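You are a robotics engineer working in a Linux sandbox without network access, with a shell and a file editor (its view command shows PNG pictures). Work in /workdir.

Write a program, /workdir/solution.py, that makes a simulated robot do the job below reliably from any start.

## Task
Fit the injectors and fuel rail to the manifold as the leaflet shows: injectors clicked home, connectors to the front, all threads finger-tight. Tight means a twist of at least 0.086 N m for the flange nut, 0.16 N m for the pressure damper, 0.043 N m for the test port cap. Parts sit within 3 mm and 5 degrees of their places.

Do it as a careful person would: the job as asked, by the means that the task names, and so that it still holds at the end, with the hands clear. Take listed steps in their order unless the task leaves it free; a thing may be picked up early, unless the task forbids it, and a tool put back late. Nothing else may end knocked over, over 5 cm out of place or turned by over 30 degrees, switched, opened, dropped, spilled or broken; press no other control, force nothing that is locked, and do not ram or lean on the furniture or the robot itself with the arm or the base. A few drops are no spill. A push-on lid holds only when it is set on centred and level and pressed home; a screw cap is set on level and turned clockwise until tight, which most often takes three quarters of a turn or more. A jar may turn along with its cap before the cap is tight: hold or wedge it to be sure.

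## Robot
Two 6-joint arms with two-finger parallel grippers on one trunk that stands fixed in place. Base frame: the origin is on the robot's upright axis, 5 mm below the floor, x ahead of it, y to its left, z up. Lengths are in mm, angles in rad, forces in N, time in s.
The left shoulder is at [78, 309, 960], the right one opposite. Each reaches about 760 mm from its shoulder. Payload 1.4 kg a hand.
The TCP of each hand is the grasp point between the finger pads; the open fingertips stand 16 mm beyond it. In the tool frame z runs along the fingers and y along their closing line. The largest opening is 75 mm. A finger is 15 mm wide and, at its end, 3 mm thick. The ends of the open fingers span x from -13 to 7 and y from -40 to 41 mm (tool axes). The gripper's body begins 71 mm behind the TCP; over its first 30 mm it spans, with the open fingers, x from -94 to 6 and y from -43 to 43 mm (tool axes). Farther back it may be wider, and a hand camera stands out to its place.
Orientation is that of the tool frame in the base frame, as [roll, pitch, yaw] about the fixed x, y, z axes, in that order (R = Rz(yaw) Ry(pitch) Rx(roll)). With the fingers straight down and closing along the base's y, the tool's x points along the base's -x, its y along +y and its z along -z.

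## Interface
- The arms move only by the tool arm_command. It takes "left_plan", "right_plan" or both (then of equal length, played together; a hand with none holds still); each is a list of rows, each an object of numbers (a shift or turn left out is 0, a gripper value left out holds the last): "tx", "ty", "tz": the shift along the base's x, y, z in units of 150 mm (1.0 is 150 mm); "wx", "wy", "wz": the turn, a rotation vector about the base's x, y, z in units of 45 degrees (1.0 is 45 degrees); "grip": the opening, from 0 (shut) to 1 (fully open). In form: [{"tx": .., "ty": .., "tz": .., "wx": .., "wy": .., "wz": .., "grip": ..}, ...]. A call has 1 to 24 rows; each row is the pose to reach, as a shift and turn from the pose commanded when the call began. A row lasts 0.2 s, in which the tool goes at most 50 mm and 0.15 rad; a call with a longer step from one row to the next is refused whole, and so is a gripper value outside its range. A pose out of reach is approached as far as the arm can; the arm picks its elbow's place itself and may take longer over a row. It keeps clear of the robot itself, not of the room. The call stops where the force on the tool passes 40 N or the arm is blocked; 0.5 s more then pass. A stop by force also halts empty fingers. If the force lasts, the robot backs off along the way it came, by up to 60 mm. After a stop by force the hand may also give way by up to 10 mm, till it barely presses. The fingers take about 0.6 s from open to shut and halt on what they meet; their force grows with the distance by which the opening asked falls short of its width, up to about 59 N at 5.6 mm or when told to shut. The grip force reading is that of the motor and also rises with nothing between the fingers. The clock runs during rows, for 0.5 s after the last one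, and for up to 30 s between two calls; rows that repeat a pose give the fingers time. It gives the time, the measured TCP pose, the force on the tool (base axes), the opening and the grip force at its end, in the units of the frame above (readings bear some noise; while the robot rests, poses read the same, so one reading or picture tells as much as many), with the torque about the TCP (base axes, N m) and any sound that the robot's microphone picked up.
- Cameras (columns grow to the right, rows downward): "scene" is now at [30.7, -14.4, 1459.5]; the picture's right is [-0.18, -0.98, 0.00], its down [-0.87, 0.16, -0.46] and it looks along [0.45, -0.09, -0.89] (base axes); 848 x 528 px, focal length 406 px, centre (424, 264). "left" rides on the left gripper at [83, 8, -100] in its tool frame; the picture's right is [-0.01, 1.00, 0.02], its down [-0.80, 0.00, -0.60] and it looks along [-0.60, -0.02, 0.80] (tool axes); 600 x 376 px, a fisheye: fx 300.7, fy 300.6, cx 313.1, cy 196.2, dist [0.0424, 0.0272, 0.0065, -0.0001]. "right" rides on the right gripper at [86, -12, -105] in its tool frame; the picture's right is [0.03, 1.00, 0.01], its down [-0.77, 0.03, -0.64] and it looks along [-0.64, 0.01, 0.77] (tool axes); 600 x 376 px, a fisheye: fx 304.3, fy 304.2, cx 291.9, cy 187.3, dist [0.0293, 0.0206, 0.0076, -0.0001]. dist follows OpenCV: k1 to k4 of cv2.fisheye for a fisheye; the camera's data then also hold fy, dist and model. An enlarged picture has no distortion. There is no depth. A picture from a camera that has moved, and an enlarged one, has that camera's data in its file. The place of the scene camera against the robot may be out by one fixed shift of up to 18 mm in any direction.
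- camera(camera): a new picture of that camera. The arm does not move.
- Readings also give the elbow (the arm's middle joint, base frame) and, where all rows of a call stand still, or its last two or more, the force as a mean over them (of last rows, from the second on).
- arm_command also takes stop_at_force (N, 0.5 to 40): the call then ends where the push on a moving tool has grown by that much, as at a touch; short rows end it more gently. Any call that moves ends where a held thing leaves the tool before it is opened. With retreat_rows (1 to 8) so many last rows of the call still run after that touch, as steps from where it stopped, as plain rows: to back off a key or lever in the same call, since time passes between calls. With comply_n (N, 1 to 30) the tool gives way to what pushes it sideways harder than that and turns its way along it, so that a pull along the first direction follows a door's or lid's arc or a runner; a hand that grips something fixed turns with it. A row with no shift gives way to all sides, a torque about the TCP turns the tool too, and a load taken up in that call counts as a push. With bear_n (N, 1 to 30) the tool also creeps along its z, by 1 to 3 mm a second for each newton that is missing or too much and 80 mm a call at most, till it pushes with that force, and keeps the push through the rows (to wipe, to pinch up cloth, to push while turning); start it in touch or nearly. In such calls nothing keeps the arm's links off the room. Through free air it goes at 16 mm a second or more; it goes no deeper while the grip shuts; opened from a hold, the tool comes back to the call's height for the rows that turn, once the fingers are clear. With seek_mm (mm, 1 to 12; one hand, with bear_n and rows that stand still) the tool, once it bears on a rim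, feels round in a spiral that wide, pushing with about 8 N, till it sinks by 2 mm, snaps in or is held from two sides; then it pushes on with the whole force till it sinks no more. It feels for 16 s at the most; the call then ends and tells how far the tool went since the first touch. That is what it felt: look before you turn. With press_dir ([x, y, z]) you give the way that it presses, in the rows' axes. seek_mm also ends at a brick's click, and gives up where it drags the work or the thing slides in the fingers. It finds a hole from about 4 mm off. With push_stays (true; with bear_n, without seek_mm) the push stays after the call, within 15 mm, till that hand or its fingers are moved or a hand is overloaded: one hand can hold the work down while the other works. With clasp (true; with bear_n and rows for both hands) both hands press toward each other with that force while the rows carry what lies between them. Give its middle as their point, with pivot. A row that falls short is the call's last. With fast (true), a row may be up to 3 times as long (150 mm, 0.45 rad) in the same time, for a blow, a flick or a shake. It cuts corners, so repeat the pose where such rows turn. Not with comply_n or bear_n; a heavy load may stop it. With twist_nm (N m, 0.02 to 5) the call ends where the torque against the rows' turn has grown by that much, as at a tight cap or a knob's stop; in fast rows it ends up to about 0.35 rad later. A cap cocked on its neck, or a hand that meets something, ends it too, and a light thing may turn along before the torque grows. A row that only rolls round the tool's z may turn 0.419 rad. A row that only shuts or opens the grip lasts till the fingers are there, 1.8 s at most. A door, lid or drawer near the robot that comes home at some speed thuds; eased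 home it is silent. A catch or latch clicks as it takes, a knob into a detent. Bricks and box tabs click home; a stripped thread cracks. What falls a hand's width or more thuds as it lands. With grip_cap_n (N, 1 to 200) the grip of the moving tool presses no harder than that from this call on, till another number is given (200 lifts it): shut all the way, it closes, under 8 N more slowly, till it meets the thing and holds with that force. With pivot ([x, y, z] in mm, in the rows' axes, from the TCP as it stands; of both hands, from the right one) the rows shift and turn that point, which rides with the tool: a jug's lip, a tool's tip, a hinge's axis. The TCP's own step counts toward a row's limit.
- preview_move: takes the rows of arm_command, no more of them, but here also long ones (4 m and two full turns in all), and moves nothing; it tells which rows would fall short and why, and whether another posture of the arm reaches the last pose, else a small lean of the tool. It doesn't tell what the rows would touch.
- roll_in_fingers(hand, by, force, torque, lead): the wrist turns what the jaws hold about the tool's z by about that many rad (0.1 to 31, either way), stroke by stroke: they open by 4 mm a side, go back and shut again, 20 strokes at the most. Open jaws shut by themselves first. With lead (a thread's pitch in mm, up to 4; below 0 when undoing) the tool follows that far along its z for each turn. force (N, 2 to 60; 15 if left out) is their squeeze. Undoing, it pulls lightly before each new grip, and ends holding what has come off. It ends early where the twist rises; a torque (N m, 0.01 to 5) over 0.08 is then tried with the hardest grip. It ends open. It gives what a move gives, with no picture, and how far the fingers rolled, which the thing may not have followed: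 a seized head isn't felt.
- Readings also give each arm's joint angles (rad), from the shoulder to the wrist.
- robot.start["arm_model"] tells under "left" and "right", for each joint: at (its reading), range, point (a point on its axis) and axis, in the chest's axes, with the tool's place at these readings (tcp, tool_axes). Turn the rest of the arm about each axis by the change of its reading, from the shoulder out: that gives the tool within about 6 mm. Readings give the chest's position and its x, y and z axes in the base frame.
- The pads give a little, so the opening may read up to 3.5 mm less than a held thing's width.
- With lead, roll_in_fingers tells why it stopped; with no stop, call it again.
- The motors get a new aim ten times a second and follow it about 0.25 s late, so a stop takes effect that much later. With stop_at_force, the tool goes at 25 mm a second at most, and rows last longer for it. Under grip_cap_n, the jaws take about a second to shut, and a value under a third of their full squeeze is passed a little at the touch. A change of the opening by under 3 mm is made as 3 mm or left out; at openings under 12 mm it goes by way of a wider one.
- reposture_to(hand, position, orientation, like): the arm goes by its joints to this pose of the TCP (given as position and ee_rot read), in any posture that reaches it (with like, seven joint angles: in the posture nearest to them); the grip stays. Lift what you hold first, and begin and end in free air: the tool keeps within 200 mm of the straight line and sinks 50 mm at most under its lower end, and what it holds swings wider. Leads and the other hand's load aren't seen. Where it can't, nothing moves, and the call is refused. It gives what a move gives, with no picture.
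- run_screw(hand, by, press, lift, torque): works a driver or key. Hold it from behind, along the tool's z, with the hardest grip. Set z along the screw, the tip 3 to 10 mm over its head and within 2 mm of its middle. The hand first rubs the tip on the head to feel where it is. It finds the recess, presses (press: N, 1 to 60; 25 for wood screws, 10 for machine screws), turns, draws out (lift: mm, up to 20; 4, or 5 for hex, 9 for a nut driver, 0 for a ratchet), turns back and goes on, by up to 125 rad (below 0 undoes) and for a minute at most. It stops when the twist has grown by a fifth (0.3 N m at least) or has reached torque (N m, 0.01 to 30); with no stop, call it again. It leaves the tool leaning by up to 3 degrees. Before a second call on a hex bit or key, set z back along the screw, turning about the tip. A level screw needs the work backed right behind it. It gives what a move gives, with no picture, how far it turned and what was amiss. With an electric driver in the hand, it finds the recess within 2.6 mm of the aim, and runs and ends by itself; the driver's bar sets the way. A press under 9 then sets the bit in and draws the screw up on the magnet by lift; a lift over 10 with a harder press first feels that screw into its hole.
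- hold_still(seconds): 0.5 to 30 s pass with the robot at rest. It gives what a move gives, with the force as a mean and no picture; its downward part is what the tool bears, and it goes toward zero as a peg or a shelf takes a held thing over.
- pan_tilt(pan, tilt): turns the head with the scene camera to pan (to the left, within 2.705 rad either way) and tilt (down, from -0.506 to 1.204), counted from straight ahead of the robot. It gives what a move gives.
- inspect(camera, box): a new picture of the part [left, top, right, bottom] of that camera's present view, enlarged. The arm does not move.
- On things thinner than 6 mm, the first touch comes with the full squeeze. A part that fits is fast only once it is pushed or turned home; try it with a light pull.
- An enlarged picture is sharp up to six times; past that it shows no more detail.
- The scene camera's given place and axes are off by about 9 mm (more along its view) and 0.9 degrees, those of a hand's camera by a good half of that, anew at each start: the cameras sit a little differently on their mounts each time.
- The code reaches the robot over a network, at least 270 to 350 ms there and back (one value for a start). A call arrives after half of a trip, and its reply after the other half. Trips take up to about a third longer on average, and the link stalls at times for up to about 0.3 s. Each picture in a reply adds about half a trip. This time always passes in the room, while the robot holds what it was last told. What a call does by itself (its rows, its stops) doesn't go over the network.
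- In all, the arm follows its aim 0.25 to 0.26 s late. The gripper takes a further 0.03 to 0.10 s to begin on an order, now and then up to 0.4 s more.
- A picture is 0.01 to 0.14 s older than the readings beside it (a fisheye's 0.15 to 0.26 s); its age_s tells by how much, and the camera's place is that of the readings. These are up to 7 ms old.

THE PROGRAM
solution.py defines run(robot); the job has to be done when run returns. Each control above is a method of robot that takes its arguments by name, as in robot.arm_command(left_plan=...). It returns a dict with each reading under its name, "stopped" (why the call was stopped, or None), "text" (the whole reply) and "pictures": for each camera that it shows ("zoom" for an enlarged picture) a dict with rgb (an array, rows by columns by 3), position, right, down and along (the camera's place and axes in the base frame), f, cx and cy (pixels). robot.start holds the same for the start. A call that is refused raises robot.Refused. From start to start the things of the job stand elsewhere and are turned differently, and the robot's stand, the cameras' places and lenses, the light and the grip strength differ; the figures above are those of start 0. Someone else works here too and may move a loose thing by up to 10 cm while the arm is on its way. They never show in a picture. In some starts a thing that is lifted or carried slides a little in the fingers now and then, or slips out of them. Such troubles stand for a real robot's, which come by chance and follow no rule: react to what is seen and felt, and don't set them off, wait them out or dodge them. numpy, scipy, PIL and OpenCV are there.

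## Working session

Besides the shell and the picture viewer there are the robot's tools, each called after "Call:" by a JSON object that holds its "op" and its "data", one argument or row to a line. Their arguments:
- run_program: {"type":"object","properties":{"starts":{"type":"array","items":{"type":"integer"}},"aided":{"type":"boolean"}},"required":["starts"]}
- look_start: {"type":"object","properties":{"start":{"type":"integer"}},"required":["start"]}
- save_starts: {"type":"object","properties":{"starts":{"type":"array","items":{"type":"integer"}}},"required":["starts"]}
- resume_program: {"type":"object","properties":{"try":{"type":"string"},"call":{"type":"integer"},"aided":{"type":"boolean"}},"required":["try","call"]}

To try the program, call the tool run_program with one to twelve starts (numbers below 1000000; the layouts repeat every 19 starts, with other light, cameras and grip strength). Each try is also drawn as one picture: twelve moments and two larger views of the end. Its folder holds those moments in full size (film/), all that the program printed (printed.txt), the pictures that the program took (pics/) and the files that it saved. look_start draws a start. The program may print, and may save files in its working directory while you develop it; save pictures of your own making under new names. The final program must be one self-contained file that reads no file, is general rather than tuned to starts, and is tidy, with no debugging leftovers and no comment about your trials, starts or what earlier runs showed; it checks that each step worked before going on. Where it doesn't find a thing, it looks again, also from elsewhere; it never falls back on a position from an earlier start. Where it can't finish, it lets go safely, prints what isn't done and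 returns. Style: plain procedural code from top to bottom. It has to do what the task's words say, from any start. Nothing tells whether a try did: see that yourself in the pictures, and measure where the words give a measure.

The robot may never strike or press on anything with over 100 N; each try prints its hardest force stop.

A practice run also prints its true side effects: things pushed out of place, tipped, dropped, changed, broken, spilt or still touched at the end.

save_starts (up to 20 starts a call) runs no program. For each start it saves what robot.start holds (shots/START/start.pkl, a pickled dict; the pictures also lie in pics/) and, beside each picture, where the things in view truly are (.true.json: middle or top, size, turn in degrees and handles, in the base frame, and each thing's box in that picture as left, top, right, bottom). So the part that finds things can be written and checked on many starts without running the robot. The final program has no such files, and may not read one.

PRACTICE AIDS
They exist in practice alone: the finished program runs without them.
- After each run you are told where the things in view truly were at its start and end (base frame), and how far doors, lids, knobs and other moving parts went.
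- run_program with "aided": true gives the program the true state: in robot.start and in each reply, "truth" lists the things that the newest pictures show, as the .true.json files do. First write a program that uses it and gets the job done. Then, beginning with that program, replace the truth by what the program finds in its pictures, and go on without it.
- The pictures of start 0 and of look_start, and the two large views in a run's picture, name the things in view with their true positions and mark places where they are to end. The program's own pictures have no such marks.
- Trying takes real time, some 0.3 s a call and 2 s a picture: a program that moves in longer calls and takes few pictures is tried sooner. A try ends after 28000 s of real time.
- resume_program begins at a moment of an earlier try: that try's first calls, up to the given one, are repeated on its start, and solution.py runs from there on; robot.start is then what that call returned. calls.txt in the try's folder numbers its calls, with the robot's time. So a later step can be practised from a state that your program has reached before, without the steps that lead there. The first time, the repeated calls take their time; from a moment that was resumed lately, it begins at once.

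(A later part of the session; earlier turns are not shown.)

```bash
cd /workdir && cat runs/030*/log.txt | cut -c1-210 | grep -v "locate\|learn" | sed -n 1,110p
```

```text
[598] plan cap left 0.2812786322870962 10.0 0 18
[603] grasp err [ 0.1  -0.1   0.11 -0.04  0.03 -0.08]
[605] shut pad [-32.21 411.89   9.77] F [-0.99 -0.32  0.5 ] tq [-0.02 -0.03  0.03] w 13.9 g 15.3
[606] up pad [-33.28 411.03  38.28] F [ 0.52 -1.29 -1.7 ] tq [0.01 0.01 0.01] w 13.9 g 15.5 part [-33.66 410.98  28.88] axis [ 0.59 -0.18]
  [609] held cap o89 q=0.79 n=189 [-0.15  0.26  0.36  0.05 -0.28 -0.02] sd [0.11 0.28 0.29]
[609] hover err [-2.53 -0.26 -9.5   0.05 -0.09 -0.  ]
  [613] held cap o90 q=0.78 n=190 [ 0.09 -0.01 -0.1   0.04  0.11 -0.05] sd [0.11 0.28 0.29]
[613] hover err [ 0.24 -0.34 -0.28  0.22  0.14  0.  ]
[613] hover pad [  0.06 130.49 160.93] F [ 3.84 -2.23 -0.2 ] tq [0.01 0.02 0.05] w 13.9 g 15.1 part [ -0.24 130.34 151.28] axis [-0.14  0.22]
[613] CHECKPOINT caphover real 230
[614] bear pad [  0.61 130.48 149.78] F [0.5  0.11 0.3 ] tq [ 0.04 -0.02 -0.05] w 13.9 g 15.1 part [  0.36 130.32 140.13] axis [-0.45  0.29]
[615] seen pad [  0.86 130.71 149.86] F [0.5  0.11 0.3 ] tq [ 0.04 -0.02 -0.05] w 13.9 g 15.1 part [  0.61 130.53 140.21] axis [-0.43  0.39]
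[617] turned pad [ -0.05 129.5  148.5 ] F [-2.93  1.55  3.1 ] tq [-0.03 -0.06  0.05] w 13.9 g 15.5 part [  0.23 129.49 138.85] axis [0.26 0.75]
[618] pulled pad [ -0.37 129.59 149.  ] F [-2.71  0.65 -3.1 ] tq [-0.04  0.08  0.02] w 13.9 g 16.1 part [ -0.11 129.58 139.35] axis [0.37 0.72]
[619] back pad [ -0.14 129.53 148.71] F [ 0.72 -1.09  0.5 ] tq [0.04 0.08 0.  ] w 13.9 g 15.3 part [  0.14 129.51 139.06] axis [0.26 0.76]
[622] AXIS True [  0.44 129.79 140.77] yaw 18.0 [([883.0, 899.0], 79.0)]
[626] 0 F15 lim 0.08 w0 13.9 turned 180 pad [ -0.42 128.88 150.85] F [-1.21  0.68 -0.5 ] tq [ 0.   -0.04  0.06] w 13.9 g 14.8
[631] 1 F15 lim 0.08 w0 13.9 turned 180 pad [  0.04 129.44 149.87] F [ 4.13 -1.52  2.7 ] tq [-0.06  0.07  0.04] w 13.9 g 13.8
[634] AXIS True [  0.41 129.79 139.81] yaw 28.5 [([882.0, 898.0], 80.0)]
[638] 2 F15 lim 0.08 w0 13.9 turned 180 pad [  0.08 129.67 149.47] F [-2.    0.06  1.6 ] tq [0.01 0.   0.07] w 13.9 g 13.9
[643] 3 F15 lim 0.08 w0 13.9 turned 180 pad [  0.15 129.93 149.09] F [ 1.73 -1.77  1.  ] tq [-0.01  0.01  0.09] w 13.9 g 14.7
[646] AXIS True [  0.45 129.78 138.62] yaw 29.4 [([881.0, 897.0], 80.0)]
[650] 4 F15 lim 0.08 w0 13.9 turned 179 pad [  0.28 129.23 148.79] F [ 4.03 -1.53  1.7 ] tq [0.   0.12 0.16] w 13.9 g 14.0
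[655] stopped: stopped in row 5 (left hand): the torque grew by the amount asked; the commanded pose is now the measured one
[655] 5 F15 lim 0.08 w0 13.9 turned 26 pad [  2.13 131.24 148.7 ] F [-0.7  -0.11  0.3 ] tq [-0.02  0.03  0.  ] w 13.9 g 13.6
[658] AXIS True [  0.36 129.76 137.81] yaw 28.6 [([881.0, 897.0], -101.0)]
[662] stopped: stopped in row 3 (left hand): the torque grew by the amount asked; the commanded pose is now the measured one
[662] 6 F15 lim 0.08 w0 13.9 turned 4 pad [  1.06 130.84 147.7 ] F [-1.43  1.57  0.2 ] tq [ 0.01  0.03 -0.09] w 13.9 g 14.1
[665] AXIS True [  0.32 129.92 137.57] yaw 32.0 [([881.0, 897.0], -99.0)]
[669] stopped: stopped in row 3 (left hand): the torque grew by the amount asked; the commanded pose is now the measured one
[669] 7 F25 lim 0.15 w0 13.7 turned 7 pad [  0.75 129.93 147.18] F [-1.83  1.37  0.1 ] tq [-0.09 -0.11 -0.01] w 13.7 g 26.1
[672] AXIS True [  0.18 130.   137.6 ] yaw 27.8 [([881.0, 897.0], -97.0)]
[676] stopped: stopped in row 13 (left hand): the held thing left the tool; the commanded pose is now the measured one
[676] 8 F40 lim 0.3 w0 13.7 turned 101 pad [ 13.12 124.27 148.63] F [0.59 0.31 0.9 ] tq [-0.03 -0.01  0.01] w 0.0 g 0.1
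[679] AXIS True [  0.16 130.02 138.42] yaw 26.3 [([881.0, 897.0], -101.0)]
[683] stopped: stopped in row 15 (left hand): the held thing left the tool; the commanded pose is now the measured one
[683] 9 F200 lim 0.6 w0 13.5 turned 111 pad [ 12.21 124.17 149.06] F [ 0.5   0.21 -0.3 ] tq [-0.02 -0.05  0.02] w 0.0 g 40.4
[686] AXIS True [  0.17 130.03 138.28] yaw 26.9 [([881.0, 897.0], -101.0)]
[690] stopped: stopped in row 15 (left hand): the held thing left the tool; the commanded pose is now the measured one
[690] 10 F200 lim 1.2 w0 13.5 turned 111 pad [ 10.3  125.54 148.12] F [-2.3  -0.14  0.5 ] tq [ 0.03 -0.03  0.04] w 0.0 g 40.9
[693] AXIS True [  0.17 130.02 138.35] yaw 29.9 [([881.0, 897.0], -101.0)]
[694] CHECKPOINT cap real 430
[694] plan damper right 0.6234004256912553 14.999999999999998 0 18
[700] grasp err [ 0.2   0.14 -0.39  0.03 -0.28 -0.08]
[702] shut pad [ 152.   -176.18   23.24] F [3.28 0.86 1.2 ] tq [-0.02  0.02  0.01] w 37.8 g 36.7
[703] up pad [ 152.33 -176.48   49.43] F [-0.49 -0.51 -1.8 ] tq [ 0.04 -0.06  0.01] w 37.8 g 37.1 part [ 152.14 -176.53   24.82] axis [0.73 0.21]
  [706] held damper o102 q=0.66 n=687 [-0.    0.2  -0.31  0.12 -0.09  0.3 ] sd [0.09 0.11 0.12]
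[706] hover err [ -0.56   0.31 -11.31  -0.18  -0.33  -0.  ]
  [709] held damper o103 q=0.66 n=687 [ 0.04  0.   -0.01 -0.    0.04  0.01] sd [0.09 0.11 0.12]
[709] hover err [ 0.62  0.21  0.24 -0.13 -0.08 -0.  ]
[709] hover pad [  -0.4  -136.15  175.86] F [4.26 2.18 0.6 ] tq [-0.02  0.    0.01] w 37.8 g 36.2 part [  -0.62 -136.21  151.56] axis [ 0.08 -0.13]
[709] CHECKPOINT damperhover real 450
[710] bear pad [  -0.44 -135.72  165.43] F [3.65 2.67 7.1 ] tq [-0.19  0.35  0.07] w 37.8 g 37.3 part [  -0.58 -135.68  141.12] axis [-0.13 -0.35]
[711] seen pad [  -0.23 -135.55  165.51] F [3.65 2.67 7.1 ] tq [-0.19  0.35  0.07] w 37.8 g 37.3 part [  -0.36 -135.56  141.2 ] axis [-0.14 -0.24]
[713] turned pad [   0.82 -136.49  163.41] F [-3.76 -2.17  2.2 ] tq [ 0.13 -0.4   0.02] w 37.8 g 37.5 part [   0.93 -136.4   139.11] axis [0.2  0.06]
[714] pulled pad [   0.91 -136.44  163.94] F [-3.07 -1.56 -3.4 ] tq [ 0.18 -0.24  0.05] w 37.8 g 37.3 part [   1.02 -136.36  139.63] axis [0.2  0.07]
[715] back pad [   1.29 -136.66  163.83] F [-0.8  -0.21  1.6 ] tq [ 0.07 -0.13  0.01] w 37.8 g 37.9 part [   1.42 -136.62  139.52] axis [0.14 0.17]
[718] AXIS True [   0.71 -135.97  141.19] yaw 28.7 [([885.0, 922.0], -152.0)]
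[722] 0 F25 lim 0.2 w0 38.0 turned 180 pad [   1.68 -137.88  163.74] F [-3.16 -2.16  0.4 ] tq [-0.02 -0.03  0.07] w 38.0 g 26.6
[728] 1 F25 lim 0.2 w0 38.0 turned 180 pad [   1.25 -136.64  164.43] F [3.04 3.46 3.6 ] tq [-0.01  0.05  0.08] w 38.0 g 25.8
[731] AXIS True [   0.72 -136.1   139.27] yaw 30.5 [([883.0, 921.0], -151.0)]
[735] 2 F25 lim 0.2 w0 38.0 turned 180 pad [   0.55 -136.03  161.69] F [-4.34 -3.28 -4.  ] tq [ 0.35 -0.32  0.06] w 38.0 g 26.6
[740] 3 F25 lim 0.2 w0 38.0 turned 180 pad [   0.86 -136.11  162.02] F [2.38 1.14 1.4 ] tq [-0.11 -0.01  0.06] w 38.0 g 21.0
[743] AXIS True [   0.44 -135.99  138.14] yaw 25.9 [([882.0, 919.0], -150.0)]
[747] stopped: stopped in row 23 (right hand): the torque grew by the amount asked; the commanded pose is now the measured one
[747] 4 F25 lim 0.2 w0 38.0 turned 174 pad [   1.6  -137.46  161.06] F [1.38 0.93 2.8 ] tq [-0.13  0.18 -0.16] w 38.0 g 26.3
[750] AXIS True [   0.33 -136.03  137.48] yaw 31.8 [([881.0, 918.0], 37.0)]
[754] stopped: stopped in row 2 (right hand): the torque grew by the amount asked; the commanded pose is now the measured one
[754] 5 F25 lim 0.2 w0 37.6 turned 3 pad [   0.57 -135.8   161.41] F [-2.78 -1.15  0.4 ] tq [ 0.03  0.02 -0.23] w 37.6 g 26.2
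[757] AXIS True [   0.15 -135.73  136.76] yaw 31.1 [([881.0, 918.0], 33.0)]
[761] stopped: stopped in row 3 (right hand): the torque grew by the amount asked; the commanded pose is now the measured one
[761] 6 F30 lim 0.35 w0 37.8 turned 17 pad [   0.18 -137.18  160.43] F [0.88 0.82 0.4 ] tq [-0.04  0.12 -0.17] w 36.9 g 27.1
[764] AXIS True [  -0.31 -135.94  136.66] yaw 26.5 [([881.0, 918.0], 28.0)]
[768] stopped: stopped in row 2 (right hand): the torque grew by the amount asked; the commanded pose is now the measured one
[768] 7 F40 lim 0.6 w0 38.0 turned 2 pad [   0.29 -135.12  160.04] F [-3.27 -1.66  0.2 ] tq [ 0.04  0.02 -0.23] w 37.6 g 34.8
[771] AXIS True [   0.19 -136.01  136.48] yaw 31.4 [([881.0, 918.0], 34.0)]
[775] stopped: stopped in row 4 (right hand): the torque grew by the amount asked; the commanded pose is now the measured one
[775] 8 F200 lim 1 w0 37.8 turned 19 pad [   0.3  -135.47  159.54] F [-0.01  0.4  -2.5 ] tq [-0.04  0.27  0.1 ] w 37.0 g 48.9
[778] AXIS True [  -0.36 -136.01  136.73] yaw 26.7 [([881.0, 918.0], 28.0)]
[782] stopped: stopped in row 21 (right hand): the held thing left the tool; the commanded pose is now the measured one
[782] 9 F200 lim 2 w0 37.6 turned 157 pad [ -23.64 -121.88  165.45] F [-0.59 -0.31  1.1 ] tq [0.04 0.04 0.03] w 0.0 g 40.9
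[785] AXIS True [   0.51 -135.8   138.16] yaw 27.7 [([881.0, 918.0], 28.0)]
[786] CHECKPOINT damper real 609
[786] CHECKPOINT end real 609
```

```bash
cd /workdir && ls runs/017_start4 | head -5; (cat runs/017_start4/log.txt 2>/dev/null || cat runs/017_start4/printed.txt) | cut -c1-200 | sed -n 1,52p; (cat runs/016_start4/log.txt 2>/dev/null || cat runs/016_start4/printed.txt) | cut -c1-200 | grep -v learn | sed -n 1,40p
```

```text
calls.txt
ck_injectors.pkl
film.png
o021_locate_injector.jpg
o022_locate_injector.jpg
[155] plan injector [ 39.59 246.19   4.5 ] -> [   0.  -132.    40.3] left cost 0.29 [ 20. 266. 330.]
[156] plan injector [ 39.59 246.19   4.5 ] -> [   0.  -132.    40.3] left cost 0.29 [ 20. 266. 330.]
  [159] locate injector o21 q=0.61 n=554 [ 2.69 -2.3   1.03 -0.02  0.47  0.34] [ 42.28 243.89   5.53]
[162] grasp err [ 0.07  0.57 -0.04 -0.08 -0.33 -0.01]
  [163] locate injector o22 q=0.59 n=601 [-0.2  -0.65  0.02  0.06 -0.01 -0.21] [ 42.08 243.24   5.54]
[164] shut pad [ 42.75 243.36  67.12] F [-0.4  -0.11  0.1 ] tq [ 0.01 -0.04 -0.02] w 12.2 g 53.0
[165] up pad [ 42.25 243.32 100.94] F [ 0.99  0.52 -2.9 ] tq [ 0.   -0.02  0.  ] w 12.2 g 52.8 part [ 41.72 243.18  39.36] axis [ 0.49 -0.03]
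  [169] held injector o23 q=0.59 n=522 [-0.03 -0.13 -0.02  0.27 -0.    0.07] sd [0.26 0.17 0.23]
[169] hover err [  1.16  -1.7  -11.88  -0.18   0.26   0.05]
  [175] held injector o24 q=0.60 n=524 [ 0.05  0.08 -0.02 -0.03  0.04  0.1 ] sd [0.26 0.17 0.23]
[175] hover err [-0.54 -2.11  3.21 -0.39 -0.16  0.1 ]
[180] hover err [ 1.41 -0.25  1.23 -0.12 -0.18 -0.2 ]
[185] hover err [-0.48 -0.23 -0.52  0.1   0.05  0.17]
[185] hover pad [   0.21 -131.7   125.36] F [-0.52  1.49 -2.1 ] tq [-0.05  0.03 -0.02] w 12.2 g 53.6 part [   0.48 -131.77   63.82] axis [-0.05  0.1 ]
[186]   text: the left tool went since the first touch: [0.3, 0.6, 0.0]
[186] seek pad [   0.51 -131.47  102.61] F [ 2.16 -3.86  7.8 ] tq [0.12 0.1  0.07] w 12.2 g 52.9 part [   1.13 -132.44   41.08] axis [-0.38  0.94]
[187]   text: heard: snap
[187] bear 16 pad [   0.43 -131.1    99.24] F [-1.89 -0.63 18.3 ] tq [0.24 0.1  0.09] w 12.2 g 53.6 part [   1.05 -132.37   37.71] axis [-0.37  1.21]
dict_keys(['stopped', 'text', 'time', 'left_position', 'left_ee_rot', 'left_ft_force', 'left_mean force', 'left_ft_torque', 'left_gripper_width', 'left_grip_force', 'left_joint angles', 'left_elbow', 
[188] unload pad [   1.04 -132.08  101.71] F [-4.07  4.33 -0.1 ] tq [ 0.05 -0.17  0.  ] w 12.2 g 53.4 part [   1.61 -133.45   40.18] axis [-0.32  1.3 ]
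[189] open pad [   0.01 -130.18  100.16] F [-2.54  2.66 -0.3 ] tq [-0.01  0.01  0.01] w 27.2 g 0.0
  [192] locate injector o25 q=0.60 n=543 [ 0.39 -0.32  0.44  1.25  0.63 -0.59] [   0.39 -132.32   40.74]
[192] CHECK injector True [   0.39 -132.32   40.74] tilt [0.32 0.05] yaw 178.6
[192] plan injector [ -5.81 245.71   4.5 ] -> [  0.  -44.   40.3] left cost 0.08 [ 10. 263. 345.]
[192] plan injector [ -5.81 245.71   4.5 ] -> [  0.  -44.   40.3] left cost 0.08 [ 10. 263. 345.]
  [195] locate injector o26 q=0.58 n=555 [ 2.24 -2.31  0.68  0.    0.45 -2.09] [ -3.57 243.4    5.18]
[199] grasp err [ 0.33 -0.02  0.45 -0.18 -0.17 -0.26]
  [200] locate injector o27 q=0.55 n=622 [-0.38  1.63  0.08  0.08  0.05  0.05] [ -3.95 245.02   5.26]
[201] shut pad [ -3.15 243.42  65.57] F [-0.2 -0.3  0.1] tq [-0.03  0.02  0.02] w 12.2 g 53.1
[202] up pad [ -4.2  243.21  98.93] F [ 1.59  0.53 -1.8 ] tq [ 0.01 -0.04  0.01] w 12.2 g 52.5 part [ -4.28 244.69  38.6 ] axis [ 0.29 -0.04]
  [205] held injector o28 q=0.57 n=507 [ 0.18 -0.17 -0.24  0.18  0.16 -0.59] sd [0.27 0.1  0.31]
[205] hover err [ 0.83  1.3  -8.95  0.25 -0.63 -0.23]
  [209] held injector o29 q=0.57 n=506 [-0.03  0.02  0.07 -0.01  0.02  0.01] sd [0.28 0.1  0.31]
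[209] hover err [-1.37 -2.24  0.19 -0.07  0.1  -0.24]
[212] hover err [-0.54  0.36 -0.43 -0.08  0.18  0.07]
[212] hover pad [  1.72 -44.94 123.92] F [ 1.21 -0.88  0.1 ] tq [0.02 0.   0.01] w 12.2 g 52.7 part [  0.54 -44.36  63.73] axis [-0.18 -0.08]
[213]   text: the left tool went since the first touch: [0.4, 0.8, 0.1]
[213] seek pad [  1.83 -44.16 100.73] F [-2.63  1.66  6.4 ] tq [0.07 0.05 0.04] w 12.2 g 52.8 part [  0.55 -44.38  40.54] axis [-0.08  0.69]
[214]   text: heard: snap
[214] bear 16 pad [  1.93 -43.62  98.54] F [-2.1  -0.03 12.7 ] tq [ 0.2   0.07 -0.03] w 12.2 g 53.0 part [  0.99 -43.93  38.35] axis [-0.41  0.78]
dict_keys(['stopped', 'text', 'time', 'left_position', 'left_ee_rot', 'left_ft_force', 'left_mean force', 'left_ft_torque', 'left_gripper_width', 'left_grip_force', 'left_joint angles', 'left_elbow', 
[215] unload pad [  2.63 -44.23  99.92] F [ 0.41 -0.69  4.2 ] tq [ 0.01 -0.05  0.01] w 12.2 g 52.6 part [  1.7  -44.54  39.73] axis [-0.41  0.78]
[216] open pad [  2.66 -44.57 100.92] F [-0.52  1.19  0.  ] tq [ 0.02 -0.01  0.02] w 27.2 g 0.0
  [220] locate injector o30 q=0.56 n=557 [ 0.6  -0.16 -0.01  0.84  0.74  2.18] [  0.6  -44.16  40.29]
[220] CHECK injector True [  0.6  -44.16  40.29] tilt [ 0.31 -0.06] yaw -177.9
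[220] plan injector [-52.18 245.27   4.5 ] -> [ 0.  44.  40.3] left cost 0.05 [  0. -25.  45.]
[220] plan injector [-52.18 245.27   4.5 ] -> [ 0.  44.  40.3] left cost 0.05 [  0. -25.  45.]
  [223] locate injector o31 q=0.58 n=603 [ 3.57 -0.34  0.86  0.26  0.1   0.02] [-48.61 244.93   5.36]
[225] grasp err [ 0.79 -0.47  0.26 -0.2   0.1   0.05]
  [226] locate injector o32 q=0.55 n=653 [ 0.5   1.3   0.1   0.09 -0.04  0.17] [-48.11 246.23   5.46]
[227] shut pad [-48.98 244.86  64.59] F [0.49 0.51 0.7 ] tq [-0.01  0.01 -0.01] w 12.2 g 53.4
[228] up pad [-49.44 244.55  96.  ] F [ 0.39  0.61 -1.6 ] tq [ 0.01  0.02 -0.01] w 12.2 g 53.4 part [-49.34 244.63  36.86] axis [ 0.26 -0.25]
[40] plan seal [184.91 264.98   0.  ] -> [  0.  132.   47.4] left cost 0.45 [ 20. 330. 315.]
  [43] locate seal o1 q=0.71 n=472 [ 1.78 -1.37 -1.35 -0.07  0.29  0.  ] [186.69 263.61  -1.35]
[45] grasp err [ 0.52 -0.14  0.05 -0.02 -0.09  0.11]
  [46] locate seal o2 q=0.64 n=566 [-0.62 -1.58 -0.48  0.07  0.3  -0.  ] [186.07 262.03  -1.83]
[47] shut pad [187.22 263.67   9.91] F [ 1.91 -0.37 -0.5 ] tq [ 0.   -0.02  0.02] w 19.2 g 14.5
[48] up pad [185.84 263.71  36.93] F [-2.7   0.15 -1.5 ] tq [-0.02 -0.05  0.05] w 18.8 g 16.0 part [185.63 263.79  25.17] axis [ 0.72 -0.24]
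  [51] held seal o3 q=0.34 n=571 [-1.06  0.26 -0.72 -0.22 -0.24  0.  ] sd [0.06 0.06 0.06]
[51] hover err [  1.91   0.21 -14.01  -0.1    0.44  -0.  ]
  [57] held seal o4 q=0.36 n=569 [-0.   -0.21 -0.    0.25  0.01 -0.  ] sd [0.06 0.06 0.06]
[57] hover err [ 0.67 -2.56  0.11  0.26 -0.25  0.  ]
[60] hover err [ 0.23  0.07  0.6  -0.09  0.11 -0.  ]
[60] hover pad [ -0.73 132.31  65.51] F [-0.3 -0.2 -0.6] tq [-0.04 -0.01 -0.04] w 18.8 g 15.8 part [ -0.23 131.93  54.8 ] axis [-0.11 -0.09]
[61]   text: the left tool went since the first touch: [0.3, -0.1, -3.3]
[61] seek pad [ -0.97 132.38  57.76] F [-2.72  0.96  7.7 ] tq [ 0.03 -0.09  0.02] w 18.8 g 16.0 part [ -0.38 132.07  47.05] axis [-0.59 -0.51]
[62] unload pad [ -0.9  132.22  58.15] F [-0.71  0.89  4.4 ] tq [0.02 0.03 0.  ] w 18.8 g 15.8 part [ -0.3  131.89  47.44] axis [-0.68 -0.43]
[63] open pad [ -0.77 132.47  58.66] F [ 0.4   0.01 -0.1 ] tq [-0.04  0.03 -0.01] w 33.8 g 0.0
  [67] locate seal o5 q=0.64 n=458 [ 0.27 -0.09  2.24 -6.87 -7.12 -0.  ] [  0.27 131.91  49.64]
[67] CHECK seal True [  0.27 131.91  49.64] tilt [-7.75  6.4 ] yaw -103.4
[67] plan seal [  21.54 -230.95    0.  ] -> [ 0.  44.  47.4] right cost 0.44 [20. 15. 45.]
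  [71] locate seal o6 q=0.76 n=492 [-2.09 -0.25  0.18  0.01 -0.03  0.  ] [  19.45 -231.2     0.18]
[73] grasp err [ 0.41  0.66 -0.44  0.2  -0.18 -0.06]
  [74] locate seal o7 q=0.66 n=586 [-0.26  1.04 -0.6  -0.1  -0.05 -0.  ] [  19.19 -230.15   -0.42]
[75] shut pad [  19.26 -231.34   11.1 ] F [ 0.07  1.6  -0.1 ] tq [ 0.   -0.02 -0.01] w 19.2 g 14.8
[76] up pad [  19.62 -231.33   40.13] F [ 1.28  1.22 -2.1 ] tq [0.03 0.   0.03] w 18.8 g 15.9 part [  19.84 -231.27   28.61] axis [-0.01 -0.  ]
  [79] held seal o8 q=0.42 n=557 [-0.09  0.15 -0.06  0.01 -0.27  0.  ] sd [0.05 0.06 0.05]
[79] hover err [ -0.01   2.26 -10.34  -0.27  -0.18  -0.  ]
  [82] held seal o9 q=0.40 n=562 [ 0.08  0.17 -0.03 -0.54  0.22  0.  ] sd [0.05 0.06 0.06]
[82] hover err [-1.17  1.3  -0.11 -0.02 -0.36 -0.  ]
[87] hover err [ 0.23  0.66 -0.04  0.2   0.06  0.  ]
[87] hover pad [-0.22 43.09 66.87] F [-4.13 -4.47  0.  ] tq [0.04 0.   0.  ] w 18.8 g 16.3 part [-0.23 43.34 55.44] axis [-0.06  0.2 ]
[88]   text: the right tool went since the first touch: [-0.1, 0.0, -3.4]
[88] seek pad [-1.08 44.33 55.95] F [ 0.73 -1.79 10.4 ] tq [0.03 0.03 0.  ] w 18.6 g 16.0 part [-0.78 44.78 44.52] axis [-1.62 -0.84]
[89] unload pad [-0.94 44.65 56.96] F [-1.46 -2.42  2.4 ] tq [-0.01 -0.03 -0.02] w 18.6 g 15.7 part [-0.66 45.08 45.53] axis [-1.49 -0.72]
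[90] open pad [-3.23 42.67 55.45] F [-1.26 -2.52  1.  ] tq [ 0.02 -0.06 -0.02] w 33.8 g 0.0
  [93] locate seal o10 q=0.72 n=390 [-0.04 -0.57  0.29 -1.14  1.73  0.  ] [-0.04 43.43 47.69]
[93] CHECK seal True [-0.04 43.43 47.69] tilt [0.23 0.42] yaw 7.4
[93] plan seal [  40.86 -306.62    0.  ] -> [  0.  -44.   47.4] right cost 0.26 [  0. 270. 135.]
  [97] locate seal o11 q=0.74 n=554 [-0.95  1.7   0.19 -0.26  0.2   0.  ] [  39.91 -304.92    0.19]
[99] grasp err [ 0.22 -0.36 -0.36 -0.29 -0.09  0.23]
  [100] locate seal o12 q=0.70 n=643 [ 0.07 -0.49 -1.1  -0.01  0.22 -0.  ] [  39.97 -305.41   -0.9 ]
```

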